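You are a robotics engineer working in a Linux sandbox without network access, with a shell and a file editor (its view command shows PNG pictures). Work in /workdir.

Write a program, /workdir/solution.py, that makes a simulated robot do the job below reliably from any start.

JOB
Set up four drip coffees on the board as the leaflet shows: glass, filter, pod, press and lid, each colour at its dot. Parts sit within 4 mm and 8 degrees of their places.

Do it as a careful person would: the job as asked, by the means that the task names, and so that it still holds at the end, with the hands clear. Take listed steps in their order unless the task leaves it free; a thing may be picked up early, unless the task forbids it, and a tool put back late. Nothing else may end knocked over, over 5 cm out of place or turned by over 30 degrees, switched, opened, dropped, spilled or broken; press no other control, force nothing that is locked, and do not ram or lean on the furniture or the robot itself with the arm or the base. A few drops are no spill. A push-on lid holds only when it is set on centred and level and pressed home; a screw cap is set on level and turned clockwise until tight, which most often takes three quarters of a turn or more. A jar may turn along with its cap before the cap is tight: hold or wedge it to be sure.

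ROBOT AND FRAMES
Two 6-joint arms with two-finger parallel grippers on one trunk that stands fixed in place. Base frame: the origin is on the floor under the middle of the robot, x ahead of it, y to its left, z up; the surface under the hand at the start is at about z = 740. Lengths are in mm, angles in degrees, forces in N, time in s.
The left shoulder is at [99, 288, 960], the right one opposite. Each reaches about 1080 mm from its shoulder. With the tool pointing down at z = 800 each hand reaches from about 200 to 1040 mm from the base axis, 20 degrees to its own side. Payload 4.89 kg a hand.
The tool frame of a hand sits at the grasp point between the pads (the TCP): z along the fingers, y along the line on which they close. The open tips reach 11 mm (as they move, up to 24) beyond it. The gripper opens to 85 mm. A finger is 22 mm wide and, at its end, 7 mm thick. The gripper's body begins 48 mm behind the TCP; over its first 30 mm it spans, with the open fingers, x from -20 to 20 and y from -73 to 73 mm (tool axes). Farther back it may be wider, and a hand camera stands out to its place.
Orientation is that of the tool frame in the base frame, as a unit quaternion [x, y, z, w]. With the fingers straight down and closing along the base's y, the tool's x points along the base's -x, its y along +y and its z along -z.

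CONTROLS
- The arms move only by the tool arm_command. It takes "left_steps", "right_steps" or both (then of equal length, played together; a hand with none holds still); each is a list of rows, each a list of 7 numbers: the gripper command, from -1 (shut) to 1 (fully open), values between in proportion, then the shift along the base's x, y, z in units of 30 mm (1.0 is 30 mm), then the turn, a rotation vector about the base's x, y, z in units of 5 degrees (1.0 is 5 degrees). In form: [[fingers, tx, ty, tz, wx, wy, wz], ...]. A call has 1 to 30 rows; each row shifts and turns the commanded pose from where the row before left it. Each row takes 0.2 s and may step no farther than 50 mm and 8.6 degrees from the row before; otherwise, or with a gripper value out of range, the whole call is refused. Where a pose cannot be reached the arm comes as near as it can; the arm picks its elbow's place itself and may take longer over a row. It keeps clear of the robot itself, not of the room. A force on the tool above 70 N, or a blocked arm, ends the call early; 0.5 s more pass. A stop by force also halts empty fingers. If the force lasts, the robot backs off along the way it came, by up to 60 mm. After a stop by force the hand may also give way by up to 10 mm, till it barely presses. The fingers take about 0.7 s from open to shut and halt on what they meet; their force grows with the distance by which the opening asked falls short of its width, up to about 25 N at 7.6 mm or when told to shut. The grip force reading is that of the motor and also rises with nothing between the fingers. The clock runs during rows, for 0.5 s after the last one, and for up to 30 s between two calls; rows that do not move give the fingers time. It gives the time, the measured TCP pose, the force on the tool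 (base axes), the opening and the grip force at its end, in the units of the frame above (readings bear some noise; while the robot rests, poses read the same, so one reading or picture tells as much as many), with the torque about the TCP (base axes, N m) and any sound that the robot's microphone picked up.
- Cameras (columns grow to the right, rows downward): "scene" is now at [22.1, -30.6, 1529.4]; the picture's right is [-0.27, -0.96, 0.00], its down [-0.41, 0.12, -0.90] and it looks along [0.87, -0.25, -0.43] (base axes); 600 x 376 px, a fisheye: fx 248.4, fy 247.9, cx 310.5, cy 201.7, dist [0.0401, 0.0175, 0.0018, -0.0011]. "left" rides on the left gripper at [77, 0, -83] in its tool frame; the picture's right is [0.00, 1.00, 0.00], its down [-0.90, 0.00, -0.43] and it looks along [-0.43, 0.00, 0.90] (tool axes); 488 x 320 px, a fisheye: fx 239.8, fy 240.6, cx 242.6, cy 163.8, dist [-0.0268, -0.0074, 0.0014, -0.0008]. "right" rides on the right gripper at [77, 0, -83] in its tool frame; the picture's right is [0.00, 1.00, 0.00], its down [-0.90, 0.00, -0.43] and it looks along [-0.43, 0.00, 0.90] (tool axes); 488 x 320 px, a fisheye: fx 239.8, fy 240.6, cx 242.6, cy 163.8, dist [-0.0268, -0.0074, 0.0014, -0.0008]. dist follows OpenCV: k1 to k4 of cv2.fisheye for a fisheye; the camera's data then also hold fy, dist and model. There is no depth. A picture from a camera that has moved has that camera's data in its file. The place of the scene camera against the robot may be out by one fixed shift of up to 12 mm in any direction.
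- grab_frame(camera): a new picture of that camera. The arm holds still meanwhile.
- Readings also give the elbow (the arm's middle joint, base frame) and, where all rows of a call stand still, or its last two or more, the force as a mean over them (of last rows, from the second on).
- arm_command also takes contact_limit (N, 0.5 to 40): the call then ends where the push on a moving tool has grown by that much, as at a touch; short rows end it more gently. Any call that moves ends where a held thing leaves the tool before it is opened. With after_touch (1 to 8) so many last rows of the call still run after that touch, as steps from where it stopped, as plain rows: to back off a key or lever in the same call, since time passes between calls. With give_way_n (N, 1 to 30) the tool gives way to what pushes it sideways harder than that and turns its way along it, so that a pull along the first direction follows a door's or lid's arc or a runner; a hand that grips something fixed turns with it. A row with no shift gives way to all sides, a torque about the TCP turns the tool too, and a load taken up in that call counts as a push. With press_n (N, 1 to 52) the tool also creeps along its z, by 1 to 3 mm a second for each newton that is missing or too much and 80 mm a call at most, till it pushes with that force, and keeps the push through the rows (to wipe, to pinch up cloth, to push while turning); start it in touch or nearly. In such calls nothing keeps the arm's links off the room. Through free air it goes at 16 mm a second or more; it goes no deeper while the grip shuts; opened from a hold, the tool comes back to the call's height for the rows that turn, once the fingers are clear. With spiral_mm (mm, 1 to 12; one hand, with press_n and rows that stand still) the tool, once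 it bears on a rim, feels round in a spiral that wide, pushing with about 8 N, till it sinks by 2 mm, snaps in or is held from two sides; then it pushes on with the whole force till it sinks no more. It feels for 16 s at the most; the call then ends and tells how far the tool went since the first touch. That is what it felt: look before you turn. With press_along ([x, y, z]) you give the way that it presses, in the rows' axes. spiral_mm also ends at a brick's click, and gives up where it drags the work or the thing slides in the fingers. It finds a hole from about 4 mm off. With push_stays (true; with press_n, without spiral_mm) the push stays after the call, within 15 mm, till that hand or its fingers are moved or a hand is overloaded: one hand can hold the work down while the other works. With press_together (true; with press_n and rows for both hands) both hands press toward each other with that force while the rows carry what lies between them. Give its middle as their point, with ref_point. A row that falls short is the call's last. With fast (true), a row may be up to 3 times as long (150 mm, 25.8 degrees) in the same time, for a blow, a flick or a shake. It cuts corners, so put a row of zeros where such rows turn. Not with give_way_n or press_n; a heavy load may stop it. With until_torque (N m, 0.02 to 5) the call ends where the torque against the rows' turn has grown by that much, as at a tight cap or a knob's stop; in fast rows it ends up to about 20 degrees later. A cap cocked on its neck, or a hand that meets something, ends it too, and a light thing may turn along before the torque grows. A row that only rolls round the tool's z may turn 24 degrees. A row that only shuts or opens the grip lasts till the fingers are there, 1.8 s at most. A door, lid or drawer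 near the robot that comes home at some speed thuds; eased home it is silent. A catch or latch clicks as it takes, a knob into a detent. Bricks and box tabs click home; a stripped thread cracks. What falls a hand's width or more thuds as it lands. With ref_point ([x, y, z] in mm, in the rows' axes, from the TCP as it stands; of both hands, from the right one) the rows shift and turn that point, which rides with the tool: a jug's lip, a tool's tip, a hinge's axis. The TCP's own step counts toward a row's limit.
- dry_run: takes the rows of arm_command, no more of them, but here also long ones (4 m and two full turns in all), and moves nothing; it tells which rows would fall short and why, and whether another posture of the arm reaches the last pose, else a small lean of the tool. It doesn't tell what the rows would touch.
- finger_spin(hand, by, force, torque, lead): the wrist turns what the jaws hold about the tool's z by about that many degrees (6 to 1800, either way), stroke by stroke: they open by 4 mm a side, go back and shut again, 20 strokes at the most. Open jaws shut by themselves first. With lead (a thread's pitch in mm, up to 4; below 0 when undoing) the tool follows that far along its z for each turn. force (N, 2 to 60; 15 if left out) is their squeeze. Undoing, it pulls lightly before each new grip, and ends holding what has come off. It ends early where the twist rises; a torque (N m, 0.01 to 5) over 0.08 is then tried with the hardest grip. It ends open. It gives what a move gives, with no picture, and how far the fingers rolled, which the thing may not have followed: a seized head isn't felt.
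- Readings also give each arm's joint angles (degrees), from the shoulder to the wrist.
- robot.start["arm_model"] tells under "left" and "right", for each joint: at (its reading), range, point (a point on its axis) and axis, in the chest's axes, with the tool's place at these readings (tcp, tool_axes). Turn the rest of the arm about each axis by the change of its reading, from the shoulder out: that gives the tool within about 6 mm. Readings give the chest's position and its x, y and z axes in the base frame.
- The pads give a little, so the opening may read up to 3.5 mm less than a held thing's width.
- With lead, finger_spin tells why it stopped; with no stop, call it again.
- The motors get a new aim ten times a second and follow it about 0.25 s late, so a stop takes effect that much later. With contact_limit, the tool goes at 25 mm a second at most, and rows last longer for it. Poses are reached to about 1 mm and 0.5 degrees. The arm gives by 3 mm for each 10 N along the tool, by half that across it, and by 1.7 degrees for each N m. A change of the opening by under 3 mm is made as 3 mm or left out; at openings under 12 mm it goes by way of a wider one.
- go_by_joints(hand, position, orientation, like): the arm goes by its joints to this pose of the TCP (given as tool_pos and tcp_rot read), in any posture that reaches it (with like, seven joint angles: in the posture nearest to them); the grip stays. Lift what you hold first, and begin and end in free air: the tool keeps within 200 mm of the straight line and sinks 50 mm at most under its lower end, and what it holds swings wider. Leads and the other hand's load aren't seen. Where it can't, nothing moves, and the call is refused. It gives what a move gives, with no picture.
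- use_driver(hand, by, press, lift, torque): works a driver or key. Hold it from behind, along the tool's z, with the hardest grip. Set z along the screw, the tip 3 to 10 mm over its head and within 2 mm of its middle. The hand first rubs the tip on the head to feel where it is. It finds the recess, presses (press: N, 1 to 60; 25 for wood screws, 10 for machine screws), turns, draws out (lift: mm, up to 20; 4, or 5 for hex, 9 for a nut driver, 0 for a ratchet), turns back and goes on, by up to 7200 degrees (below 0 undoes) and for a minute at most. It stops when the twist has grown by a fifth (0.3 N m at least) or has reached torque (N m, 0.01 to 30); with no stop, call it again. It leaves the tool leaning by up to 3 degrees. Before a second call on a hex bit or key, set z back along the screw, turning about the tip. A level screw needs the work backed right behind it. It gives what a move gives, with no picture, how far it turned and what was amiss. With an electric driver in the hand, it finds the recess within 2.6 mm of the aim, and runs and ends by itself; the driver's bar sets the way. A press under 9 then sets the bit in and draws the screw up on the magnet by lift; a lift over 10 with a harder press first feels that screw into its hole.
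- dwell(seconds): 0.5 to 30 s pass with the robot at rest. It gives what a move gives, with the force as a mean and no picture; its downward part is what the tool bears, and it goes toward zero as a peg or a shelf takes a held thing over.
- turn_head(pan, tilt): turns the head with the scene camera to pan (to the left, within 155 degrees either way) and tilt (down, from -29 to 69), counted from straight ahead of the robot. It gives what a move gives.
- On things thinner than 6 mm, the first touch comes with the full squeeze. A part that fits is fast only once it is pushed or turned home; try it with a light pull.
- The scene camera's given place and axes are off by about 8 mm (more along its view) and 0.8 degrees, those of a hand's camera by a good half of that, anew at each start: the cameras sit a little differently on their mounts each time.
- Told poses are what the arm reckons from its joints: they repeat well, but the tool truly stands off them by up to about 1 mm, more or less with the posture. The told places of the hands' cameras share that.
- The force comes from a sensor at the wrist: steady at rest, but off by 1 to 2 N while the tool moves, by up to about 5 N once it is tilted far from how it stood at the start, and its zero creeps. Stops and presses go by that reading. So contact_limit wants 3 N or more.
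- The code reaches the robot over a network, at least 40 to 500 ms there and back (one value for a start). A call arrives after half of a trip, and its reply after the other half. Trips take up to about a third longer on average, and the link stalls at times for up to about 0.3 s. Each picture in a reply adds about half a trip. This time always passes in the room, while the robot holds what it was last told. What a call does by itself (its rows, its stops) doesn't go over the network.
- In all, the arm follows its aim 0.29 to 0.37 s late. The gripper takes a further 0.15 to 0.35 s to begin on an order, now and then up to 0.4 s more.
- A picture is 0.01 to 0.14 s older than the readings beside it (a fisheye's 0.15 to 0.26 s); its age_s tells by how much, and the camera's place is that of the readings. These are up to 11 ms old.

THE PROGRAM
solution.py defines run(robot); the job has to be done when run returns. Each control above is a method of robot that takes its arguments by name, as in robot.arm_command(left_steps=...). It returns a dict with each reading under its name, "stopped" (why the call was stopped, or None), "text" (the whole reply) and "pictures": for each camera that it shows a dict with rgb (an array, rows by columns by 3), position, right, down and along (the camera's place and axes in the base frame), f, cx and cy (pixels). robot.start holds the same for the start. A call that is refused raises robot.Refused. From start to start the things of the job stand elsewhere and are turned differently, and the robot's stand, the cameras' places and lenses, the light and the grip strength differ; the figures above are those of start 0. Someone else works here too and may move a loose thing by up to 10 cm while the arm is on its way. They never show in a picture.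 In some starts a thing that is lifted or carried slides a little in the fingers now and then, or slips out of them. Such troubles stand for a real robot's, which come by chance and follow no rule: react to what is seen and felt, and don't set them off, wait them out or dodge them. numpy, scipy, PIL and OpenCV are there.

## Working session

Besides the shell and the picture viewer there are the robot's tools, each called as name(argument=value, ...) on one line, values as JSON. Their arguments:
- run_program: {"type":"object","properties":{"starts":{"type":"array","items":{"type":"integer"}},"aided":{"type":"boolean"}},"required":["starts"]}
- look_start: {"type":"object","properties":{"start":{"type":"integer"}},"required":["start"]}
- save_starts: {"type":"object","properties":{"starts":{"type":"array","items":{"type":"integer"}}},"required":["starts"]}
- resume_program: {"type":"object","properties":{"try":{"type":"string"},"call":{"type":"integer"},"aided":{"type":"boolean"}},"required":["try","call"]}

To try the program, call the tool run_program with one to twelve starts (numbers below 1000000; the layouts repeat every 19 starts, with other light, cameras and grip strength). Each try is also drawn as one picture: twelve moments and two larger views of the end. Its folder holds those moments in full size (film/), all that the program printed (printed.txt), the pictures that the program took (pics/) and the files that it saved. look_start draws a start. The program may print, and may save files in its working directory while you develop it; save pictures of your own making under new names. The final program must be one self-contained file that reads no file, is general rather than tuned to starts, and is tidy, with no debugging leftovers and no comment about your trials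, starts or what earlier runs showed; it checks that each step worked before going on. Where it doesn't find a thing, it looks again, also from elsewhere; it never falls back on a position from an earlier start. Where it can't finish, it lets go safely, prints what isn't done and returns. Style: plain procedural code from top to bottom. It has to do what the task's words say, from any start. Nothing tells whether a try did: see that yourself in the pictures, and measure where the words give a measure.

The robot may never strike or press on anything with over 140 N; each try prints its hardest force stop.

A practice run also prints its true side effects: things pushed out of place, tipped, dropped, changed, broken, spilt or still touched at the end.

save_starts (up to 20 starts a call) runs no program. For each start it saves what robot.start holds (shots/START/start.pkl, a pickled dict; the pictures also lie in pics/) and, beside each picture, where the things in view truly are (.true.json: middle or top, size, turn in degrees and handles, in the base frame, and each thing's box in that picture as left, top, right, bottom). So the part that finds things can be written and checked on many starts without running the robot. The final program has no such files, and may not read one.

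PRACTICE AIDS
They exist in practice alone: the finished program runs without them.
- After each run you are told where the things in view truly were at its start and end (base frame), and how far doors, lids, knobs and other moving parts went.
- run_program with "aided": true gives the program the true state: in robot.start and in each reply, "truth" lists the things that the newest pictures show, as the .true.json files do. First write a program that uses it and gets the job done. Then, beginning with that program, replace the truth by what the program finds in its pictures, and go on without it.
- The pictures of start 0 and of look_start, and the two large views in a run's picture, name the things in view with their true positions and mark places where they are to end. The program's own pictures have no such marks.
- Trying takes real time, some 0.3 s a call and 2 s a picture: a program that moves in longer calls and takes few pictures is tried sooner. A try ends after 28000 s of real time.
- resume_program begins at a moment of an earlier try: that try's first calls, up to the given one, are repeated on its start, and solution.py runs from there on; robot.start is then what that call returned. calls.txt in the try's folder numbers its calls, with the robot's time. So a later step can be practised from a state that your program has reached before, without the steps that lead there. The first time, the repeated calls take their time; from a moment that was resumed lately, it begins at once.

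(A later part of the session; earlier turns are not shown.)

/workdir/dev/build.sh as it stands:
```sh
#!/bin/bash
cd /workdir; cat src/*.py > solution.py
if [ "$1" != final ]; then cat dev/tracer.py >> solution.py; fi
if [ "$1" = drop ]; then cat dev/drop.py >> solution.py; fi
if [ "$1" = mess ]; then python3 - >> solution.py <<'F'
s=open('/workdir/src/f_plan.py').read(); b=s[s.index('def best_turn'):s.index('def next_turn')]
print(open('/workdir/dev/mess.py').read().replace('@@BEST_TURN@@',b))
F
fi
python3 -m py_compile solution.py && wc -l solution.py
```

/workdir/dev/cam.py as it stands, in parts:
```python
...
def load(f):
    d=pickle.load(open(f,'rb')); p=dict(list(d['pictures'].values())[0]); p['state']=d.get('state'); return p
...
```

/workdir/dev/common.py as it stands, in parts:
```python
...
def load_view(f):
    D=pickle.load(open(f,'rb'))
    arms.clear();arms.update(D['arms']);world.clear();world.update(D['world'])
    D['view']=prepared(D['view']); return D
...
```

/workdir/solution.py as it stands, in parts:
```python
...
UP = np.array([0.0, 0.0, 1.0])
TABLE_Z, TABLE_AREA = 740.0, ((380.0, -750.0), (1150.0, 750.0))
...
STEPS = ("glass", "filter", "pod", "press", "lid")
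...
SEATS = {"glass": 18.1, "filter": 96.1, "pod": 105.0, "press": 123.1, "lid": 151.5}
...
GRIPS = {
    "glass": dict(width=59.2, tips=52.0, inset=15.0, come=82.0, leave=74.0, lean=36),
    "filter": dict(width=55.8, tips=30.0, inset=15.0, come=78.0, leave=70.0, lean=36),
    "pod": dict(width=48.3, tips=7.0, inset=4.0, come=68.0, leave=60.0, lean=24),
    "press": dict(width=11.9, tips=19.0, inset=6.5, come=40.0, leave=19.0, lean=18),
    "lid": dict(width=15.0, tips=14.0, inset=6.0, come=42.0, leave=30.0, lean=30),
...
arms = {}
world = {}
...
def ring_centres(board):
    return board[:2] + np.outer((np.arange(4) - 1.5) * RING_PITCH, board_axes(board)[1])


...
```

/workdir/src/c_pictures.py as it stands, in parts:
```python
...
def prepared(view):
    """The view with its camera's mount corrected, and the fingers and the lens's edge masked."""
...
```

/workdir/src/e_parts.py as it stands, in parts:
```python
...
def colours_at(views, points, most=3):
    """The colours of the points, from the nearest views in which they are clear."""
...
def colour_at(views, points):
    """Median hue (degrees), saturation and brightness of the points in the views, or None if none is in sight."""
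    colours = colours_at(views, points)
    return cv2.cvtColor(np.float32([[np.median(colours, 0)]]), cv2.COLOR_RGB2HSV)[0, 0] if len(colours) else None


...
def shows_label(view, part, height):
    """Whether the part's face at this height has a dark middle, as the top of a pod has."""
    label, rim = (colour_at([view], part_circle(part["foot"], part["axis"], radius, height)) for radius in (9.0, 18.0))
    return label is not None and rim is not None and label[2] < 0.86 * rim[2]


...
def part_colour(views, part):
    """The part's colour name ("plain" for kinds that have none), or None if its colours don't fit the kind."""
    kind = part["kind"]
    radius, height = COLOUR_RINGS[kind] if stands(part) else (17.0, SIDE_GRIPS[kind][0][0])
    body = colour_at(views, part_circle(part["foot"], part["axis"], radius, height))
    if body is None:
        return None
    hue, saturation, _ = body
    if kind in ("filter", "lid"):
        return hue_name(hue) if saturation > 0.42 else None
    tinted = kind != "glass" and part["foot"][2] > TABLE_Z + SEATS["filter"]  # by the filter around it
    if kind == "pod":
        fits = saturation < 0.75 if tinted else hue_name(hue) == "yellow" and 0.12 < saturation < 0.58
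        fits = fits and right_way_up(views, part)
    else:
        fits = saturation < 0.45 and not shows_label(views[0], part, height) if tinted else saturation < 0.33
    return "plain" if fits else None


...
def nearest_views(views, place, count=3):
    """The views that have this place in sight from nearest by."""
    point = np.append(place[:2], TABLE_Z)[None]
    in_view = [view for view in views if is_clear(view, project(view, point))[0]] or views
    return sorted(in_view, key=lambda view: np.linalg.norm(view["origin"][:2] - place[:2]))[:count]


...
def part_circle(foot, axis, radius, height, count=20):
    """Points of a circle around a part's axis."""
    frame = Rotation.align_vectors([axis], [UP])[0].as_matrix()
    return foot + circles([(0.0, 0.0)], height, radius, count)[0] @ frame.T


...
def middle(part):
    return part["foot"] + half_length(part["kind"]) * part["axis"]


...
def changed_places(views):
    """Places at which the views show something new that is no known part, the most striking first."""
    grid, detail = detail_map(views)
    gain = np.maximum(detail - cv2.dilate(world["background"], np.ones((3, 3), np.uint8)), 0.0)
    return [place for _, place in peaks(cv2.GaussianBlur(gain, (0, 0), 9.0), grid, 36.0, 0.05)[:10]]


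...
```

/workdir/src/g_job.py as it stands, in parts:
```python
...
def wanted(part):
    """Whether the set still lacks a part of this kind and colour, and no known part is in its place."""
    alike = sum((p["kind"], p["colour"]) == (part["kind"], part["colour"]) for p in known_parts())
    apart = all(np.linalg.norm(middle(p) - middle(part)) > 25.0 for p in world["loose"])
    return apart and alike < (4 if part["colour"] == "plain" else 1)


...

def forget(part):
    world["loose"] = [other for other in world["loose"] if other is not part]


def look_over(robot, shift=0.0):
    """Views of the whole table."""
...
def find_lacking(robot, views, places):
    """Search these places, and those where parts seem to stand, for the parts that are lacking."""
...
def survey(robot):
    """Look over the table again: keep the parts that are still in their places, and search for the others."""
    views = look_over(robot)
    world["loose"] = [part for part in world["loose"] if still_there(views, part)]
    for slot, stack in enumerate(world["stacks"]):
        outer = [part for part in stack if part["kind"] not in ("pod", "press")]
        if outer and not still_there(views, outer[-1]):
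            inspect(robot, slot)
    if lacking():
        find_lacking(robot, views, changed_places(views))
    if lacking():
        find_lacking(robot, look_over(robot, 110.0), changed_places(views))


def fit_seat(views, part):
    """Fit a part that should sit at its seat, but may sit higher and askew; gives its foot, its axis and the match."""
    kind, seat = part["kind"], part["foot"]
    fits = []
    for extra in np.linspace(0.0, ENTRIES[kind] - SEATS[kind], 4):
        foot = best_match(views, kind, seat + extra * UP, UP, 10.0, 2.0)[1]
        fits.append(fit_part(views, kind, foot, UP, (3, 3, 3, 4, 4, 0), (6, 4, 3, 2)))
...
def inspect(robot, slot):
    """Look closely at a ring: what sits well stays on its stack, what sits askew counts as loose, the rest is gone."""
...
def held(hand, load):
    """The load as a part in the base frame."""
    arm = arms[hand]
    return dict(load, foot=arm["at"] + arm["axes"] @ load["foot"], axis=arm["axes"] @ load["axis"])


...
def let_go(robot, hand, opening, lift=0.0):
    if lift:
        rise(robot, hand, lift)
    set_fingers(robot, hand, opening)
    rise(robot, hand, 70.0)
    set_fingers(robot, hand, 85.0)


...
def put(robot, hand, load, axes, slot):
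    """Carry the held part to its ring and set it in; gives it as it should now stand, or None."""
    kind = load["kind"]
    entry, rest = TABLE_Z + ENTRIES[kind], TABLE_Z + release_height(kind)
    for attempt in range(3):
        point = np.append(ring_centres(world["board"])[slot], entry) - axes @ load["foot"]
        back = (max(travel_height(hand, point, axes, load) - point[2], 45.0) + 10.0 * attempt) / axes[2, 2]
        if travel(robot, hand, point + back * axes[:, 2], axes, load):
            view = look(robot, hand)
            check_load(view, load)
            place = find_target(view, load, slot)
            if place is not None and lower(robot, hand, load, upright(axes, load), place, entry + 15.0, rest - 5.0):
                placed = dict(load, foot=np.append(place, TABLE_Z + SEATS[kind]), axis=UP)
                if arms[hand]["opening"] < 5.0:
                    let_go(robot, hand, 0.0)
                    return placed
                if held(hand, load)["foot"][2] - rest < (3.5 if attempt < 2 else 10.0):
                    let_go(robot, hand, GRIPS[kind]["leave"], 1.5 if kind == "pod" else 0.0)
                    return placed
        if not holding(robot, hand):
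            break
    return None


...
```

```bash
cd /workdir && cat src/f_plan.py; cat src/c_pictures.py; ls dev runs | head -150
```

```text
# ---------------------------------------------------------------- choosing hands and poses

def obstacles(but=()):
    """The rings and all parts but these, as upright cylinders (x, y, radius, top)."""
    things = [(*centre, RING_RADIUS + 2.0, TABLE_Z + RING_TOP) for centre in ring_centres(world["board"])]
    for part in known_parts():
        if not any(part is other for other in but):
            foot, axis = part["foot"], part["axis"]
            for _, radius, bottom, top in BODIES[part["kind"]]:
                heights = [top] if abs(axis[2]) > 0.99 else np.linspace(bottom, top, 5)[1:-1]
                reach = radius * np.hypot(*axis[:2]) + (top - bottom) * (axis[2] < -0.99)
                things += [(x, y, radius, z + reach) for x, y, z in foot + np.outer(heights, axis)]
    return np.array(things)


def distances(points, things):
    """How far points are from the nearest of these cylinders, of the board and of the leaflet; below 0 inside."""
    def outside(a, b):
        return np.where((a > 0) & (b > 0), np.hypot(a, b), np.maximum(a, b))

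    x, y, z = (points[..., i, None] for i in range(3))
    to_things = outside(np.hypot(x - things[:, 0], y - things[:, 1]) - things[:, 2], z - things[:, 3]).min(-1)
    height, lean = points[..., 2] - TABLE_Z, np.radians(LEAFLET_LEAN)
    behind, along = ((points[..., :2] - world["board"][:2]) @ way for way in board_axes(world["board"]))
    edges = outside(abs(behind - BOARD_MIDDLE) - BOARD_HALF[0], abs(along) - BOARD_HALF[1])
    behind, along = ((points[..., :2] - world["leaflet"][:2]) @ way for way in board_axes(world["leaflet"]))
    faces = (abs(behind - LEAFLET_RIDGE) - LEAFLET_RIDGE) * np.cos(lean) + height * np.sin(lean)
    return np.min([to_things, outside(edges, height - BOARD_TOP), outside(faces, abs(along) - LEAFLET_HALF)], 0)


def arm_spheres(hand, opening, points, axes):
    """For tool poses: centres and radii of spheres around the pads (the first eight), the hand and the wrist."""
    face, tip = opening / 2, tip_reach(opening)
    finger = [(-6.5, face + 3.5, tip - 4, 5.5), (6.5, face + 3.5, tip - 4, 5.5), (0, face + 5, tip - 17, 12),
              (0, face + 7, tip - 34, 13), (0, face + 15, tip - 54, 18), (0, max(face + 9, 42), -66, 23)]
    body = [(0, 0, -85, 40), (0, 0, -130, 42), (0, 0, -185, 46), (0, 0, -WRIST_BEHIND, 60),
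            (77, 0, -95, 26), (50, 0, -95, 24), (-45, 0, -90, 23)]
    spheres = np.array([(x, side * y, z, radius) for x, y, z, radius in finger for side in (-1, 1)] + body, float)
    centres = points[:, None] + spheres[:, :3] @ axes.transpose(0, 2, 1)
    return np.concatenate([centres, posture(hand, points, axes)[3]], 1), np.append(spheres[:, 3], [58.0] * 3)


def hold_costs(hand, opening, points, axes, things, least_room=3.0):
    """What it costs to have the hand at each of these poses; infinite where it can't be there."""
    centres, radii = arm_spheres(hand, opening, points, axes)
    room = np.minimum((distances(centres, things) - radii).min(1), (centres[..., 2] - radii - TABLE_Z)[:, 8:].min(1))
    _, stretch, roll, _ = posture(hand, points, axes)
    raised = posture(hand, np.column_stack([points[:, :2], np.full(len(points), TABLE_Z + 250.0)]), axes)[1]
    cost = 0.05 * np.maximum(22.0 - room, 0) ** 2 + 0.003 * np.maximum(raised - 760.0, 0) ** 2 + 0.01 * abs(roll)
    for point, jaws in world["bumps"]:
        cost += 40.0 * (np.linalg.norm(points - point, axis=1) < 20.0) * (abs(axes[..., 1] @ jaws) > 0.94)
    fits = (room > least_room) & (np.maximum(stretch, raised - 25.0) < MOST_STRETCH) & (abs(roll) < MOST_ROLL)
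    return np.where(fits, cost, np.inf)


def hold_point(kind, foot, axes):
    """Where the TCP is when a tool with these axes holds an upright part whose foot is here."""
    grip, down = GRIPS[kind], axes[..., 2]
    height = grip["tips"] - grip["inset"] * down[..., 2:] + 11.0 * abs(axes[..., 2:, 0])
    return foot + height * UP - (tip_reach(grip["width"]) - grip["inset"]) * down


def best_hold(hand, kind, foot, lean, opening, things):
    """The cost and the tool's axes of the best way to hold an upright part here at this lean."""
    axes = tool_axes(np.arange(-180.0, 180.0, 7.5)[:, None], lean)
    costs = hold_costs(hand, opening, hold_point(kind, foot, axes), axes, things)
    return costs.min(), axes[costs.argmin()]


def best_carries(parts, slots):
    """For each of these upright parts of one kind and each slot: the cheapest way to carry it there."""
    kind = parts[0]["kind"]
    grip = GRIPS[kind]
    rings = ring_centres(world["board"])
    ends = [(part["foot"], grip["come"], obstacles([part])) for part in parts]
    ends += [(np.append(rings[slot], TABLE_Z + release_height(kind)), grip["leave"], obstacles(world["stacks"][slot]))
             for slot in slots]
    carries = [[{"cost": np.inf} for _ in slots] for _ in parts]
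    for hand, lean in itertools.product(HANDS, range(-grip["lean"], grip["lean"] + 1, 6)):
        holds = [best_hold(hand, kind, foot, lean, opening, things) for foot, opening, things in ends]
        for i, j in itertools.product(range(len(parts)), range(len(slots))):
            (take_cost, take_axes), (put_cost, put_axes) = holds[i], holds[len(parts) + j]
            cost = (take_cost + put_cost + 10.0 * (lean / grip["lean"]) ** 2 + (lean < 0)
                    + 0.004 * np.linalg.norm(parts[i]["foot"][:2] - rings[slots[j]]))
            if cost < carries[i][j]["cost"]:
                carries[i][j] = dict(cost=cost, hand=hand, part=parts[i], slot=slots[j], take=take_axes, put=put_axes)
    return carries


def release_height(kind):
    """The height of a part's foot when it is let go; the fingers don't fit into the filter, so a pod slides in."""
    return ENTRIES[kind] - GRIPS[kind]["tips"] if kind == "pod" else SEATS[kind]


def next_carry(kind, slots):
    """Pair the upright parts of a kind with the slots, and give the pair to do now: the hardest that can be done."""
    parts = [part for part in world["loose"] if part["kind"] == kind and stands(part)]
    if not parts:
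        return None
    carries = best_carries(parts, slots)
    costs = np.array([[min(carry["cost"], 1e3) if part["colour"] in ("plain", world["colours"][slot]) else 1e4
                       for carry, slot in zip(row, slots)] for row, part in zip(carries, parts)])
    pairs = [(i, j) for i, j in zip(*linear_sum_assignment(costs)) if costs[i, j] < 1e3]
    if not pairs:
        return None
    i, j = max(pairs, key=lambda pair: costs[pair])
    return carries[i][j]


def free_places(part, count=10):
    """Places in the area where the parts stood at first that have the most room for this part."""
    places = ground_grid(*TABLE_AREA, 20.0).reshape(-1, 2)
    places = places[world["area"].find_simplex(places) >= 0]
    rooms = distances(np.column_stack([places, np.full(len(places), TABLE_Z)]), obstacles([part]))
    chosen = []
    for place in places[np.argsort(-rooms)[:max((rooms > 70.0).sum(), 1)]]:
        if len(chosen) < count and all(np.linalg.norm(place - other) > 55.0 for other in chosen):
            chosen.append(place)
    return chosen


def side_load(part, tilt, lean, inset):
    """The part as the load of a hand at this lean that grips it while it is tilted along the hand's heading."""
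    kind, axes, axis = part["kind"], tool_axes(0.0, lean), tilted(tilt)
    if tilt == 0.0:
        offset, width = hold_point(kind, 0.0, axes), GRIPS[kind]["width"]
    else:
        height, width = SIDE_GRIPS[kind][int(axes[:, 2] @ axis > 0.0)]
        offset = height * axis - (tip_reach(width) - inset) * axes[:, 2]
    return dict(part, foot=-offset @ axes, axis=axis @ axes, width=width)


def load_costs(hand, load, feet, axes, things, spare):
    """What it costs to be round the load with its foot at these places, the jaws wider than it by spare."""
    points, opening = feet - axes @ load["foot"], min(load["width"] + spare, 85.0)
    lowest = points[:, 2] - abs(axes[:, 2]) @ (11.0, opening / 2 + 7.0, tip_reach(load["width"]))
    costs = hold_costs(hand, opening, points, axes, things, -2.0) + 60.0 * (1.0 + axes[:, 2, 2]) ** 2
    return np.where((lowest > TABLE_Z + 2.5) & (axes[:, 2, 2] < -0.55), costs + 40.0 * abs(axes[:, 2, 1]), np.inf)


def side_takes(part, things):
    """All ways to take a part across its axis, as (cost, hand, axes, spare, load, tilt plus lean)."""
    kind, axis = part["kind"], part["axis"]
    tilt, heading = np.degrees([np.arccos(np.clip(axis[2], -1.0, 1.0)), np.arctan2(axis[1], axis[0])])
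    if abs(axis[2]) > 0.9:
        sides, rolls = [(180.0 * (axis[2] < 0), heading)], np.arange(-180.0, 180.0, 15.0)
    else:
        sides, rolls = [(tilt, heading), (-tilt, heading + 180.0)], np.arange(-24.0, 25.0, 8.0)
    rolls = Rotation.from_rotvec(np.outer(rolls, axis), degrees=True).as_matrix()
    for hand, (tilt, yaw), lean in itertools.product(HANDS, sides, range(-54, 55, 6)):
        if tilt != 0.0 or abs(lean) <= GRIPS[kind]["lean"]:
            axes, takes = rolls @ tool_axes(yaw, lean), []
            for inset, spare, extra in ((13.0, 20.0, 0.0), (6.0, 20.0, 4.0), (5.0, 9.0, 12.0)):
                load = side_load(part, tilt, lean, inset)
                costs = load_costs(hand, load, part["foot"], axes, things, spare) + extra
                costs[abs(axes[:, 2, 1]) > 0.3 * spare / (inset + 9.0) + 0.03] = np.inf
                takes.append((costs.min(), hand, axes[costs.argmin()], spare, load, tilt + lean))
            yield min(takes, key=lambda way: way[0])


def best_turn(part):
    """The best way to take a part and set it down in the open: upright if one grip can do that, else on its side."""
    kind, things = part["kind"], obstacles([part])
    places, yaws = map(np.array, zip(*itertools.product(free_places(part), np.arange(-180.0, 180.0, 15.0))))
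    options, best = [], None
    for way, lean in itertools.product(side_takes(part, things), range(-54, 55, 6)):
        tilt = (way[5] - lean + 180.0) % 360.0 - 180.0
        if abs(tilt) <= SAFE_TILTS[kind]:
            options.append((way[0] + 8.0 * (tilt / SAFE_TILTS[kind]) ** 2, way, lean, tilt))
        elif abs(abs(tilt) - RESTS[kind][0]) <= 3.0 and not stands(part):
            options.append((way[0] + 50.0, way, lean, tilt))
    for cost, (_, hand, take_axes, spare, load, _), lean, tilt in sorted(options, key=lambda option: option[0]):
        if cost >= (best["cost"] if best else np.inf):
            break
        axes = tool_axes(yaws[:, None], lean)
        feet = np.array([resting_foot(kind, place, axis) for place, axis in zip(places, axes @ load["axis"])])
        costs = cost + load_costs(hand, load, feet, axes, things, 14.0)
        costs += 0.02 * np.linalg.norm(feet - part["foot"], axis=1)
        if abs(tilt) > SAFE_TILTS[kind]:  # it has to be taken again from there
            next_grips = [(side_load(part, side * abs(tilt), -42.0 * side, 6.0), feet,
                           tool_axes(yaws[:, None] + 180.0 * (side * tilt < 0), -42.0 * side)) for side in (-1, 1)]
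            costs += np.min([load_costs(taker, *grip, things, 20.0) for taker in HANDS for grip in next_grips], 0)
        if costs.min() < (best["cost"] if best else np.inf):
            best = dict(cost=costs.min(), hand=hand, part=part, take=take_axes, offset=-take_axes @ load["foot"],
                        width=load["width"], spare=spare, put=axes[costs.argmin()], place=places[costs.argmin()])
    return best


def next_turn(kind):
    """How to set a loose part of this kind upright in the open, or else how to get a neighbour out of its way."""
    for part in (part for part in world["loose"] if part["kind"] == kind):
        for near in sorted(world["loose"], key=lambda other: np.linalg.norm(middle(other) - middle(part)))[:4]:
            turn = best_turn(near) if np.linalg.norm(middle(near) - middle(part)) < 130.0 else None
            if turn:
                return turn
    return None


def viewpoints(point, slant):
    """The two best poses, as (hand, TCP, axes), from which to see a point from close by and from different sides."""
    things, yaws, options, chosen = obstacles(), np.arange(-180.0, 180.0, 15.0), [], []
    for hand, distance, lean in itertools.product(HANDS, (165.0, 200.0, 240.0, 290.0), (0.0, 15.0, 30.0)):
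        axes = tool_axes(yaws[:, None], lean)
        points = point - axes @ (CAMERA_AT + distance * tilted(-slant))
        costs = hold_costs(hand, 85.0, points, axes, things, 15.0) + 0.1 * distance + 0.2 * lean
        options += [(cost, hand, at, frame) for cost, at, frame in zip(costs, points, axes) if cost < np.inf]
    while options and len(chosen) < 2:
        chosen.append(min(options, key=lambda option: option[0])[1:])
        options = [(cost + 15.0 * (hand != chosen[-1][0]), hand, at, frame) for cost, hand, at, frame in options
                   if frame[:, 1] @ chosen[-1][2][:, 1] < 0.3]
    return chosen


def travel_height(hand, point, axes, load=None):
    """The height of the TCP at which the hand and its load pass over everything on the way to this pose."""
    points, frames = route(hand, point, axes, 20.0)
    centres, radii = arm_spheres(hand, arms[hand]["opening"], points, frames)
    if load:
        rims = np.concatenate(blocks_of([load]))[::2]
        centres = np.concatenate([centres, points[:, None] + rims @ frames.transpose(0, 2, 1)], 1)
        radii = np.append(radii, np.zeros(len(rims)))
    centres, things = centres - points[:, None] * UP, obstacles()
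    lowest = TABLE_Z + BODIES["glass"][0][3] + 22.0 - (centres[..., 2] - radii).min()
    heights = lowest + np.arange(0.0, 260.0, 8.0)
    rooms = np.array([(distances(centres + height * UP, things) - radii).min() for height in heights])
    return heights[(np.minimum(rooms, 20.0) - 0.03 * (heights - lowest)).argmax()]


def travel(robot, hand, point, axes, load=None):
    """Rise as far as needed, cross over and come down to this pose; tells whether the hand got there."""
    height = travel_height(hand, point, axes, load)
    start, start_axes = arms[hand]["aim"]
    if start[2] < height - 2.0:
        if not move(robot, {hand: (within_reach(hand, np.append(start[:2], height), start_axes), start_axes)}, 30.0):
            return False
    if point[2] > height - 2.0:
        return move(robot, {hand: (point, axes)})
    over = within_reach(hand, np.append(point[:2], height), axes)
    return move(robot, {hand: (over, axes)}) and feel_to(robot, hand, point, axes)


# ---------------------------------------------------------------- pictures

LINE_COLOURS = {"dark line": (-0.4, -0.4, -0.2), "grey line": (-0.5, 0.0, 1.0), "light line": (0.3, 0.4, 0.3),
                "holes": (-0.9, -1.2, -0.9)}


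def project(view, points):
    """Pixel (column, row) of points, by the fisheye model."""
    q = (np.asarray(points) - view["origin"]) @ view["frame"].T
    radius = np.hypot(q[..., 0], q[..., 1]) + 1e-6
    angle = np.minimum(np.arctan2(radius, q[..., 2]), 1.5)
    k, a2 = view["dist"], angle * angle
    scale = angle * (1 + a2 * (k[0] + a2 * (k[1] + a2 * (k[2] + a2 * k[3])))) / radius
    return np.stack([view["cx"] + view["f"] * scale * q[..., 0], view["cy"] + view["fy"] * scale * q[..., 1]], -1)


def sample(image, pixels, smooth=cv2.INTER_LINEAR):
    grid = pixels.reshape(-1, pixels.shape[-2], 2).astype(np.float32)
    return cv2.remap(image, grid, None, smooth).reshape(pixels.shape[:-1] + image.shape[2:])


def is_clear(view, pixels):
    return sample(view["clear"], pixels) > 0.99


def mounted(view, mount):
    """The view with its camera shifted and turned by the mount's error (mm, radians)."""
    told = np.array([view["right"], view["down"], view["along"]], float)
    frame = Rotation.from_rotvec(mount[3:]).as_matrix().T @ told
    return dict(view, origin=view["position"] + mount[:3] @ told, frame=frame)


def finger_blocks(opening):
    """Corners of convex blocks that enclose the two fingers, in the tool's frame."""
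    face, tip = opening / 2, tip_reach(opening)
    pad = [(11.5, face, tip), (11.5, face + 7, tip), (11.5, face, tip - 39), (11.5, face + 8, tip - 39)]
    back = [(8, face + 7, tip - 4), (8, face + 15, tip - 22), (8, face + 16, tip - 39), (8, face + 7, tip - 39)]
    link = [(14, face + 1, tip - 41), (14, face + 30, tip - 45), (16, 55, -75), (16, 5, -80)]
    return [np.array([(sx * x, sy * y, z) for x, y, z in block for sx in (-1, 1)], float)
            for block in (pad, back, link) for sy in (-1, 1)]


def without(view, blocks, margin=2):
    """The view with the pixels behind these convex blocks marked as not clear."""
    hidden = np.zeros(view["clear"].shape, np.uint8)
    for corners in blocks:
        hull = cv2.convexHull(np.round(project(view, corners)).astype(np.int32))
        cv2.fillConvexPoly(hidden, hull, 1)
    hidden = cv2.dilate(hidden, np.ones((2 * margin + 1, 2 * margin + 1), np.uint8))
    return dict(view, clear=view["clear"] * (hidden == 0))


def edge_directions(image):
    """Cosine and sine of twice the direction in which edges run at each pixel, near zero where there is none."""
    image = cv2.GaussianBlur(image, (0, 0), 0.7)
    gx, gy = cv2.Sobel(image, -1, 1, 0, scale=0.125), cv2.Sobel(image, -1, 0, 1, scale=0.125)
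    xx, yy, xy = (cv2.GaussianBlur((a * b).sum(2), (0, 0), 0.6) for a, b in ((gx, gx), (gy, gy), (gx, gy)))
    return np.dstack([yy - xx, -2 * xy]) / (xx + yy + 1e-4)[..., None]


def prepared(view):
    """The view with its camera's mount corrected, and the fingers and the lens's edge masked."""
    view = mounted(view, arms[view["hand"]]["mount"])
    rows, columns = np.indices(view["rgb"].shape[:2])
    inside = np.hypot(columns - view["cx"], rows - view["cy"]) < 0.97 * view["f"]
    inside[:3], inside[-3:] = False, False
    view["clear"] = inside.astype(np.float32)
    view["log"] = np.log(view["rgb"].astype(np.float32) + 20.0)
    view["edges"] = edge_directions(view["log"])
    return without(view, [view["tool"] + b @ view["axes"].T for b in finger_blocks(view["opening"])], 4)


def look(robot, hand):
    arm = arms[hand]
    picture = robot.grab_frame(camera=hand)["pictures"][hand]
    return prepared(dict(picture, hand=hand, tool=arm["at"], axes=arm["axes"], opening=arm["opening"]))


def ground_grid(low, high, cell):
    """Points (x, y) of a grid, with x along its rows and y along its columns."""
    xs, ys = (np.arange(low[i], high[i], cell, dtype=np.float32) for i in (0, 1))
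    return np.stack(np.meshgrid(xs, ys, indexing="ij"), -1)


def plane_pixels(view, grid, z):
    return project(view, np.dstack([grid, np.full(grid.shape[:2], z, np.float32)]))


def peaks(score, grid, spacing, least):
    """Local maxima of a score over a grid as (score, point), the best first."""
    size = int(spacing / (grid[1, 0, 0] - grid[0, 0, 0])) * 2 + 1
    found = np.argwhere((score == maximum_filter(score, size)) & (score > least))
    return sorted(((float(score[i, j]), grid[i, j].astype(float)) for i, j in found), key=lambda p: -p[0])


def edge_response(profiles, look_for, zoom):
    """How strongly the sought edge shows along colour profiles that run outwards, a quarter pixel a sample."""
    if look_for == "step":
        return 3.0 * np.linalg.norm(gaussian_filter1d(profiles, 3.2, axis=1, order=1), axis=2)
    if look_for == "fall":
        return -12.0 * gaussian_filter1d(profiles.mean(2), 4.0, axis=1, order=1)
    line = profiles @ np.float32(LINE_COLOURS[look_for])
    return 2.0 * (gaussian_filter1d(line, 3.6 * zoom, axis=1) - gaussian_filter1d(line, 8.0 * zoom, axis=1))


def seek_edges(view, points, tangents, look_for, reach):
    """Search across the projected curve; gives the pixels found, their normals and their weights."""
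    pixels = project(view, points)
    along = project(view, points + 0.5 * tangents) - project(view, points - 0.5 * tangents)
    zoom = max(1.0, np.linalg.norm(along, axis=1).mean() / 1.3)
    along /= np.linalg.norm(along, axis=1)[:, None] + 1e-9
    normals = np.stack([-along[:, 1], along[:, 0]], 1)
    offsets = np.arange(-reach - 8.0, reach + 8.01, 0.25)
    across = pixels[:, None] + offsets[None, :, None] * normals[:, None]
    profiles = np.mean([sample(view["log"], across + side * along[:, None], cv2.INTER_CUBIC) for side in (-1, 0, 1)], 0)
    response = edge_response(profiles, look_for, zoom)
    crest = (response >= np.roll(response, 1, 1)) & (response > np.roll(response, -1, 1)) & (abs(offsets) <= reach)
    liking = np.where(crest, response / (abs(response) + 0.1) * np.exp(-0.5 * (offsets / reach) ** 2), 0.0)
    index, best = np.arange(len(pixels)), np.clip(liking.argmax(1), 1, len(offsets) - 2)
    before, top, after = (response[index, best + i] for i in (-1, 0, 1))
    fine = np.clip(0.5 * (before - after) / np.minimum(before - 2 * top + after, -1e-9), -1, 1)
    found = pixels + (offsets[best] + 0.25 * fine)[:, None] * normals
    strength = np.maximum(top, 0.0) * (liking.max(1) > 0) * is_clear(view, found) * is_clear(view, pixels)
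    return found, normals, strength / (strength + 0.02)


def fit_curves(curves, start, prior, reaches):
    """Fit parameters so that curves(parameters), a list of (view, points, tangents, look_for), lie on edges.

    Gives the parameters and how well the points in sight then lie on edges (0 to 1).
    """
    def misses(v):
        pixels = np.concatenate([project(view, points) for view, points, _, _ in curves(v)])
        return ((pixels - found) * normals).sum(1)

    def residuals(v):
        return np.concatenate([misses(v) * weights, prior(v)])

    values = np.array(start, float)
    for reach in reaches:
        found, normals, strength = map(np.concatenate, zip(*[seek_edges(*curve, reach) for curve in curves(values)]))
        for _ in range(3):
            weights = strength / np.hypot(1.0, misses(values) * 3.0 / reach)
            base = residuals(values)
            slopes = np.stack([(residuals(values + step) - base) / 1e-3 for step in np.eye(len(values)) * 1e-3], 1)
            values = values - np.linalg.lstsq(slopes, base, rcond=None)[0]
    in_view = sum(is_clear(view, project(view, points)).sum() for view, points, _, _ in curves(values))
    return values, (strength * np.exp(-0.5 * (misses(values) / 0.8) ** 2)).sum() / max(in_view, 0.3 * len(strength))
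dev:
build.sh
cal0.py
cam.py
collect_run.py
common.py
drop.py
evid.py
ex.py
fake.py
fallen.py
lay.py
lg.sh
lib0.py
mess.py
mont.py
moves.py
ov0.py
pics.py
prof.py
seat.py
seat2.py
summ.py
sv.py
t_acc.py
t_acc2.py
t_board.py
t_col.py
t_det.py
t_fall.py
t_fall2.py
t_fall3.py
t_hand.py
t_id.py
t_idall.py
t_lab.py
t_leaf.py
t_plan.py
t_q.py
t_q2.py
t_q3.py
t_q4.py
t_sc.py
t_sc2.py
t_sc3.py
t_tk.py
t_turn.py
t_turn2.py
tmp.py
tracer.py

runs:
002_start1
004_start0
005_start0
006_start100
006_start101
006_start102
006_start103
006_start104
006_start95
006_start96
006_start97
006_start98
006_start99
007_start105
007_start106
007_start107
007_start108
008_start105
008_start106
008_start107
008_start108
008_start109
008_start110
009_start111
009_start112
009_start113
009_start114
009_start115
009_start116
009_start117
009_start118
009_start119
009_start120
009_start121
009_start122
010_start123
010_start124
010_start125
010_start126
011_start123
011_start124
011_start125
011_start126
011_start127
011_start128
012_start129
012_start130
012_start131
012_start132
012_start133
012_start134
012_start135
012_start136
013_start137
013_start138
013_start139
013_start140
013_start141
013_start142
013_start143
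013_start144
013_start145
013_start146
013_start147
013_start148
014_start149
014_start150
014_start151
014_start152
014_start153
014_start154
014_start155
014_start156
015_start157
015_start158
015_start159
015_start160
015_start161
015_start162
015_start163
015_start164
015_start165
015_start166
015_start167
015_start168
```

```bash
cd /workdir && rm -rf src_ctx5 && cp -r src src_ctx5 && python3 - <<'F'
import re
p='src/e_parts.py'; s=open(p).read()
old='''    """Whether the part's face at this height has a dark middle, as the top of a pod has."""
    label, rim = (colour_at([view], part_circle(part["foot"], part["axis"], radius, height)) for radius in (9.0, 18.0))
    return label is not None and rim is not None and label[2] < 0.86 * rim[2]
'''
new='''    """Whether the middle of the part's face at this height is dark in the green channel, as the label of a pod is."""
    label, rim = (colours_at([view], part_circle(part["foot"], part["axis"], radius, height)) for radius in (9.0, 18.0))
    return min(len(label), len(rim)) > 0 and np.median(label[:, 1]) < 0.83 * np.median(rim[:, 1])
'''
assert old in s; s=s.replace(old,new)
old='fits = saturation < 0.45 and not shows_label'
assert old in s; s=s.replace(old,'fits = saturation < 0.6 and not shows_label')
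open(p,'w').write(s)
p='src/g_job.py'; s=open(p).read()
old='''        find_lacking(robot, look_over(robot, 110.0), changed_places(views))

'''
new='''        find_lacking(robot, look_over(robot, 110.0), changed_places(views))
    for slot, stack in enumerate(world["stacks"]):  # what is nowhere on the table may be in its place
        if len(stack) < len(STEPS):
            part = seated(STEPS[len(stack)], slot, ring_centres(world["board"])[slot])
            if wanted(part):
                stack.append(part)
                inspect(robot, slot)

'''
assert old in s; s=s.replace(old,new)
old='''def forget(part):
'''
new='''def seated(kind, slot, place):
    """The part of this kind that belongs to a ring, as it stands when it is set in over this place."""
    colour = world["colours"][slot] if kind in ("filter", "lid") else "plain"
    return dict(kind=kind, colour=colour, foot=np.append(place, TABLE_Z + SEATS[kind]), axis=UP)


def forget(part):
'''
assert old in s; s=s.replace(old,new)
old='''                placed = dict(load, foot=np.append(place, TABLE_Z + SEATS[kind]), axis=UP)
                if arms[hand]["opening"] < 5.0:
                    let_go(robot, hand, 0.0)
                    return placed
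                if held(hand, load)["foot"][2] - rest < (3.5 if attempt < 2 else 10.0):
                    let_go(robot, hand, GRIPS[kind]["leave"], 1.5 if kind == "pod" else 0.0)
                    return placed
'''
new='''                if arms[hand]["opening"] < 5.0:
                    let_go(robot, hand, 0.0)
                    return seated(kind, slot, place)
                if held(hand, load)["foot"][2] - rest < (3.5 if attempt < 2 else 10.0):
                    let_go(robot, hand, GRIPS[kind]["leave"], 1.5 if kind == "pod" else 0.0)
                    return seated(kind, slot, place)
'''
assert old in s; s=s.replace(old,new)
open(p,'w').write(s)
F
dev/build.sh final; awk 'length>120' solution.py; cat dev/common.py; cat dev/t_idall.py; cat dev/pics.py; python3 - <<'F'
import pickle,numpy as np
R=pickle.load(open('/tmp/lab.pkl','rb'))
print('is  hyp  colour  n | Vratio Gratio chroma sat score')
for k in sorted(R):
    a=np.array(R[k]); print('%-6s %-5s %-6s'%k,len(a),' | '.join('%.2f %.2f %.2f'%tuple(np.percentile(a[:,i],(0,50,100))) for i in (0,1,2,4,6)))
F
```

```text
1558 solution.py
import glob,pickle,time,sys,os,json
for f in sorted(glob.glob('/workdir/src/*.py')): exec(compile(open(f).read(),f,'exec'))
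def load_survey(d):
    D=pickle.load(open(d+'/survey.pkl','rb'))
    for h in HANDS: arms[h]={'mount':np.zeros(6)}
    if not os.path.exists(d+'/cal.pkl'):
        V=[prepared(v) for v in D['views']];X=[prepared(v) for v in D['extra']]
        b=max((spot_board(v) for v in V[2:6]),key=lambda s:s[0])[1]
        pickle.dump({h:fit_mount([v for v in V[2:6]+X if v['hand']==h],b) for h in HANDS},open(d+'/cal.pkl','wb'))
    C=pickle.load(open(d+'/cal.pkl','rb'))
    for h in HANDS: arms[h]['mount']=C[h][1]
    world['board']=(C['left'][0]+C['right'][0])/2
    V=[prepared(v) for v in D['views']]
    for h in HANDS: arms[h]['table']=table_colour([v for v in V if v['hand']==h])
    return V,[prepared(v) for v in D['extra']],D['truth']
NM={'coffee glass':'glass','drip filter':'filter','coffee pod':'pod','filter press':'press','filter lid':'lid'}
def load_view(f):
    D=pickle.load(open(f,'rb'))
    arms.clear();arms.update(D['arms']);world.clear();world.update(D['world'])
    D['view']=prepared(D['view']); return D
def overlay(view,curves,box=None,scale=4,colour=(255,0,255)):
    """curves: list of point arrays; box: centre point and half size in px"""
    c,h=box; c=np.round(project(view,c)).astype(int); x0,y0=c[0]-h,c[1]-h
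    im=cv2.copyMakeBorder(view['rgb'],300,300,300,300,cv2.BORDER_CONSTANT)[y0+300:y0+300+2*h,x0+300:x0+300+2*h]
    im=cv2.resize(im,None,fx=scale,fy=scale,interpolation=cv2.INTER_CUBIC)
    for P in curves:
        for p in project(view,P): cv2.circle(im,(int(round((p[0]-x0+.5)*scale-.5)),int(round((p[1]-y0+.5)*scale-.5))),1,colour,-1)
    return im
def tmpl(view,kind,foot,axis,every=2): return [(foot+o)[::every] for o,_,_ in outline_template(view,kind,foot,axis)]
def save_grid(ims,cols,name='view/a.png'):
    h=max(i.shape[0] for i in ims);w=max(i.shape[1] for i in ims)
    M=np.zeros(((len(ims)+cols-1)//cols*h,cols*w,3),np.uint8)
    for k,i in enumerate(ims): M[k//cols*h:k//cols*h+i.shape[0],k%cols*w:k%cols*w+i.shape[1]]=i
    cv2.imwrite(name,M[...,::-1])
exec(open('/workdir/dev/common.py').read())
import re
from multiprocessing import Pool
def job(x):
    d,l=x
    V=[]
    for i in re.findall(r'view(\d+)',l): D=load_view(d+'/v%04d.pkl'%int(i));V.append(D['view'])
    if D['caller']!='look_closely': return
    world['loose'].pop(); k=re.search(r'\) \((\w+)\)',l)[1]
    p=identify(V,[k],D['loc']['point'][:2])
    m=re.search(r'foot:\[([^\]]*)\] axis:\[([^\]]*)\]',l)
    old=m and dict(kind=k,foot=np.array(eval(m[1])),axis=np.array(eval(m[2])))
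    if p and old and np.linalg.norm(middle(p)-middle(old))<3 and p['axis']@old['axis']>0.99: return 'same %s %.2f'%(k,p['score'])
    f=lambda p:p and '%s t%d h%d s%.2f'%(middle(p).round(0),np.degrees(np.arccos(np.clip(p['axis'][2],-1,1))),np.degrees(np.arctan2(p['axis'][1],p['axis'][0])),p.get('score',0))
    T=[(t['centre'],t['tilt']) for t in D['truth'] if NM[t['name']]==k and np.linalg.norm(np.array(t['centre'][:2])-D['loc']['point'][:2])<40]
    return 'DIFF %s:%d %s old %s new %s truth %s'%(d[5:],int(i)-1,k,f(old),f(p),T)
J=[(d,l) for d in sys.argv[1:] for l in open(d+'/log.txt') if re.search(r'identify \(\(view\d+ view\d+\) \(\w+\)',l)]
R=[r for r in Pool(os.cpu_count()).map(job,J) if r]
print(len(R)); print('\n'.join(r for r in R if r[0]=='D'))
for k in STEPS: print(k,sorted(float(r.split()[-1]) for r in R if r.startswith('same '+k))[:8])
"""dev/pics.py dir x y z half n1 n2 ... : crops round a point from the program's own pictures"""
exec(open('/workdir/dev/common.py').read())
def load_pic(f):
    j=json.load(open(f[:-4]+'.json')); v=dict(j); v['rgb']=cv2.imread(f)[...,::-1].copy(); v['position']=np.array(v['position'],float)
    return mounted(v,np.zeros(6))
if __name__=='__main__' and len(sys.argv)>5:
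    d=glob.glob('runs/*'+sys.argv[1])[-1]; P=np.array(sys.argv[2:5],float); ims=[]
    for f in sorted(glob.glob(d+'/pics/*.png')):
        n=int(os.path.basename(f).split('_')[0])
        if 'scene' in f or not int(sys.argv[6])<=n<=int(sys.argv[7]): continue
        v=load_pic(f); dist=np.linalg.norm(v['origin']-P)
        if np.linalg.norm(v['origin'][:2]-P[:2])<float(os.environ.get('NEAR',110)):
            h=int(float(sys.argv[5])*240/dist); im=cv2.resize(overlay(v,[],(P,min(h,150)),2),(260,260)); cv2.putText(im,os.path.basename(f)[:-4],(3,14),0,.5,(255,255,0),1); ims.append(im)
    print(len(ims)); save_grid(ims[:24],6)
is  hyp  colour  n | Vratio Gratio chroma sat score
filter pod   blue   35 0.96 1.06 1.13 | 0.62 1.01 1.20 | 0.80 1.24 3.31 | 0.74 0.91 0.95 | 0.14 0.37 0.47
filter pod   green  35 1.07 1.16 1.33 | 1.07 1.16 1.33 | 0.62 1.07 1.44 | 0.81 0.86 0.92 | 0.26 0.42 0.52
filter pod   red    33 0.80 1.18 1.28 | 0.12 0.83 1.33 | 0.13 0.69 1.12 | 0.85 0.96 0.97 | 0.20 0.33 0.47
filter pod   yellow 35 0.82 1.08 1.24 | 0.79 1.07 1.24 | 0.94 0.99 1.04 | 0.93 0.96 0.97 | 0.24 0.39 0.47
filter press blue   35 0.88 1.06 1.19 | 0.64 1.05 1.16 | 0.81 1.04 2.51 | 0.75 0.92 0.96 | 0.13 0.38 0.57
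filter press green  35 1.08 1.18 1.32 | 1.08 1.18 1.32 | 0.60 1.06 1.64 | 0.81 0.86 0.92 | 0.23 0.38 0.61
filter press red    33 0.67 1.19 1.31 | 0.14 1.00 2.00 | 0.13 0.81 1.66 | 0.86 0.96 0.98 | 0.20 0.30 0.49
filter press yellow 35 0.77 1.10 1.24 | 0.73 1.09 1.24 | 0.94 1.00 1.08 | 0.94 0.97 0.99 | 0.13 0.37 0.53
pod    pod   blue   32 0.50 0.61 0.84 | 0.29 0.38 0.53 | 0.35 0.54 0.64 | 0.08 0.19 0.57 | 0.58 0.63 0.73
pod    pod   green  33 0.43 0.55 0.67 | 0.27 0.35 0.43 | 0.39 0.51 0.71 | 0.25 0.30 0.41 | 0.57 0.63 0.68
pod    pod   red    33 0.37 0.45 0.59 | 0.35 0.42 0.57 | 0.78 0.94 1.25 | 0.36 0.51 0.60 | 0.59 0.64 0.74
pod    pod   yellow 33 0.37 0.47 0.60 | 0.25 0.34 0.43 | 0.64 0.72 0.80 | 0.40 0.49 0.70 | 0.55 0.62 0.73
pod    press blue   32 0.56 0.65 0.94 | 0.32 0.40 0.60 | 0.37 0.57 0.66 | 0.10 0.17 0.49 | 0.33 0.56 0.66
pod    press green  33 0.51 0.63 0.73 | 0.31 0.40 0.45 | 0.39 0.54 0.72 | 0.20 0.29 0.40 | 0.39 0.55 0.63
pod    press red    33 0.39 0.49 0.68 | 0.38 0.46 0.65 | 0.81 0.95 1.20 | 0.36 0.50 0.61 | 0.40 0.58 0.70
pod    press yellow 33 0.40 0.53 0.78 | 0.28 0.38 0.58 | 0.67 0.72 0.88 | 0.38 0.49 0.65 | 0.42 0.58 0.67
press  pod   blue   32 0.89 1.01 1.10 | 1.09 1.14 1.20 | 0.89 0.97 1.02 | 0.06 0.26 0.41 | 0.36 0.45 0.56
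press  pod   green  32 0.95 1.04 1.16 | 0.95 1.04 1.16 | 0.83 0.89 0.98 | 0.14 0.25 0.32 | 0.36 0.43 0.52
press  pod   red    32 0.79 0.93 1.10 | 1.04 1.14 1.29 | 1.08 1.24 1.45 | 0.16 0.30 0.46 | 0.38 0.46 0.54
press  pod   yellow 32 0.74 0.96 1.09 | 0.88 1.02 1.15 | 1.01 1.10 1.28 | 0.16 0.31 0.49 | 0.36 0.43 0.53
press  press blue   32 0.95 1.06 1.16 | 1.08 1.15 1.22 | 0.87 0.97 1.00 | 0.02 0.26 0.38 | 0.62 0.71 0.81
press  press green  32 0.96 1.11 1.17 | 0.96 1.11 1.17 | 0.82 0.91 0.99 | 0.14 0.23 0.32 | 0.57 0.69 0.76
press  press red    32 0.78 0.99 1.16 | 1.11 1.19 1.29 | 1.04 1.20 1.64 | 0.16 0.29 0.51 | 0.64 0.71 0.77
press  press yellow 32 0.83 1.02 1.15 | 0.90 1.09 1.20 | 0.99 1.07 1.21 | 0.14 0.28 0.43 | 0.58 0.66 0.74
```

```bash
cd /workdir && sed -i 's/fits = saturation < 0.75 if tinted/fits = saturation < 0.8 if tinted/' src/e_parts.py && dev/build.sh final && cat dev/t_det.py && nproc && (time python3 dev/t_idall.py runs/014_*) 2>&1 | tail -40
```

```text
1558 solution.py
exec(open('/workdir/dev/common.py').read())
NM={'coffee glass':'glass','drip filter':'filter','coffee pod':'pod','filter press':'press','filter lid':'lid'}
for d in sys.argv[1:]:
    V,X,T=load_survey(d); t=time.time()
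    C=standing_parts(V+X,(380,-750),(1150,750))
    L=find_leaflet(V)
    out=d[-3:]+' %.1fs'%(time.time()-t)
    for k in STEPS:
        tr=np.array([x['centre'][:2] for x in T if NM[x['name']]==k])
        out+=' |'+k+' '+' '.join('%.2f%s%s'%(c['score'],c['colour'][0] if c['colour']!='plain' else '',('*' if (e:=np.linalg.norm(tr-c['foot'][:2],axis=1).min())<5 else '(%d,%d)'%tuple(c['foot'][:2]) if n>3 else '')) for n,c in enumerate([c for c in C if c['kind']==k][:5]))
    print(out,flush=True)
    pickle.dump((C,L,world['board']),open(d+'/parts.pkl','wb'))
2
87
DIFF 014_start150:129 glass old None new None truth []
DIFF 014_start150:679 pod old [662.  33. 750.] t0 h0 s0.00 new [668.  31. 758.] t28 h171 s0.70 truth [([669.0, 32.0, 759.0], 31)]
DIFF 014_start151:577 pod old [536.  92. 750.] t0 h0 s0.00 new [534.  89. 759.] t29 h6 s0.70 truth [([533.0, 89.0, 759.0], 30)]
DIFF 014_start151:613 pod old [537.  92. 750.] t0 h0 s0.00 new [534.  89. 759.] t30 h5 s0.70 truth [([533.0, 89.0, 759.0], 30)]
DIFF 014_start151:649 pod old [537.  91. 750.] t0 h0 s0.00 new [534.  89. 759.] t30 h6 s0.70 truth [([533.0, 89.0, 759.0], 30)]
DIFF 014_start151:685 pod old None new [533.  89. 762.] t24 h26 s0.65 truth [([533.0, 89.0, 759.0], 30)]
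DIFF 014_start151:713 pod old [535.  89. 756.] t0 h-6 s0.00 new [534.  89. 759.] t30 h4 s0.68 truth [([533.0, 89.0, 759.0], 30)]
glass [0.52, 0.52, 0.53, 0.55, 0.56, 0.59, 0.62, 0.63]
filter [0.72, 0.73, 0.74, 0.74, 0.78, 0.88, 0.91, 0.93]
pod [0.78, 0.94, 0.94, 0.95, 0.96, 0.96, 0.96, 0.96]
press [0.49, 0.56, 0.58, 0.61, 0.61, 0.61, 0.65, 0.66]
lid [0.56, 0.59, 0.62, 0.63, 0.68, 0.81, 0.84, 0.89]

real	1m47.942s
user	3m27.211s
sys	0m4.170s
```

```bash
cd /workdir && cat > dev/t_lab2.py <<'F'
exec(open('/workdir/dev/common.py').read())
from multiprocessing import Pool
def job(d):
    fs=sorted(glob.glob(d+'/v*.pkl'))[:30]
    Ds=[pickle.load(open(f,'rb')) for f in fs]
    k=[i for i,D in enumerate(Ds) if D['caller']=='take'][0]
    D=load_view(fs[k])
    V=[prepared(x['view']) for x in Ds[k-16:k]]
    out=[]
    for p in world['loose']+[D['loc'].get('part')]:
        if isinstance(p,dict) and p['kind']=='pod':
            views=nearest_views(V,p['foot'])
            eyes=np.array([v['origin']-middle(p) for v in views]); fa=eyes@p['axis']/np.linalg.norm(eyes,axis=1)
            v=views[abs(fa).argmax()]
            l,r=(np.median(colours_at([v],part_circle(p['foot'],p['axis'],rad,18.5)),0) for rad in (9.,18.))
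            out.append((l[1]/r[1],l.max()/r.max(),part_colour(V,p)=='plain'))
    return out
R=np.array(sum(Pool(2).map(job,sorted(glob.glob('runs/01[234]*')+glob.glob('runs/009*'))),[]),float)
print(len(R),np.percentile(R,(0,50,99,100),axis=0).round(2))
F
time python3 dev/t_lab2.py
```

```text
multiprocessing.pool.RemoteTraceback: 
"""
Traceback (most recent call last):
  File "/workdir/dev/t_lab2.py", line 6, in job
    k=[i for i,D in enumerate(Ds) if D['caller']=='take'][0]
      ~~~~~~~~~~~~~~~~~~~~~~~~~~~~~~~~~~~~~~~~~~~~~~~~~~~^^^
IndexError: list index out of range
"""

The above exception was the direct cause of the following exception:

Traceback (most recent call last):
  File "/workdir/dev/t_lab2.py", line 18, in <module>
    R=np.array(sum(Pool(2).map(job,sorted(glob.glob('runs/01[234]*')+glob.glob('runs/009*'))),[]),float)
                   ~~~~~~~~~~~^^^^^^^^^^^^^^^^^^^^^^^^^^^^^^^^^^^^^^^^^^^^^^^^^^^^^^^^^^^^^^^
IndexError: list index out of range

real	0m7.719s
user	0m11.556s
sys	0m2.071s
```

```bash
cd /workdir && sed -i "s/    k=\[i for i,D in enumerate(Ds) if D\['caller'\]=='take'\]\[0\]/    k=[i for i,D in enumerate(Ds) if D['caller']=='take']\n    if not k or k[0]<16: return []\n    k=k[0]/" dev/t_lab2.py && time python3 dev/t_lab2.py
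```

```text
156 [[0.3  0.43 1.  ]
 [0.35 0.47 1.  ]
 [0.44 0.54 1.  ]
 [0.45 0.54 1.  ]]
real	0m6.830s
user	0m10.262s
sys	0m1.686s
```

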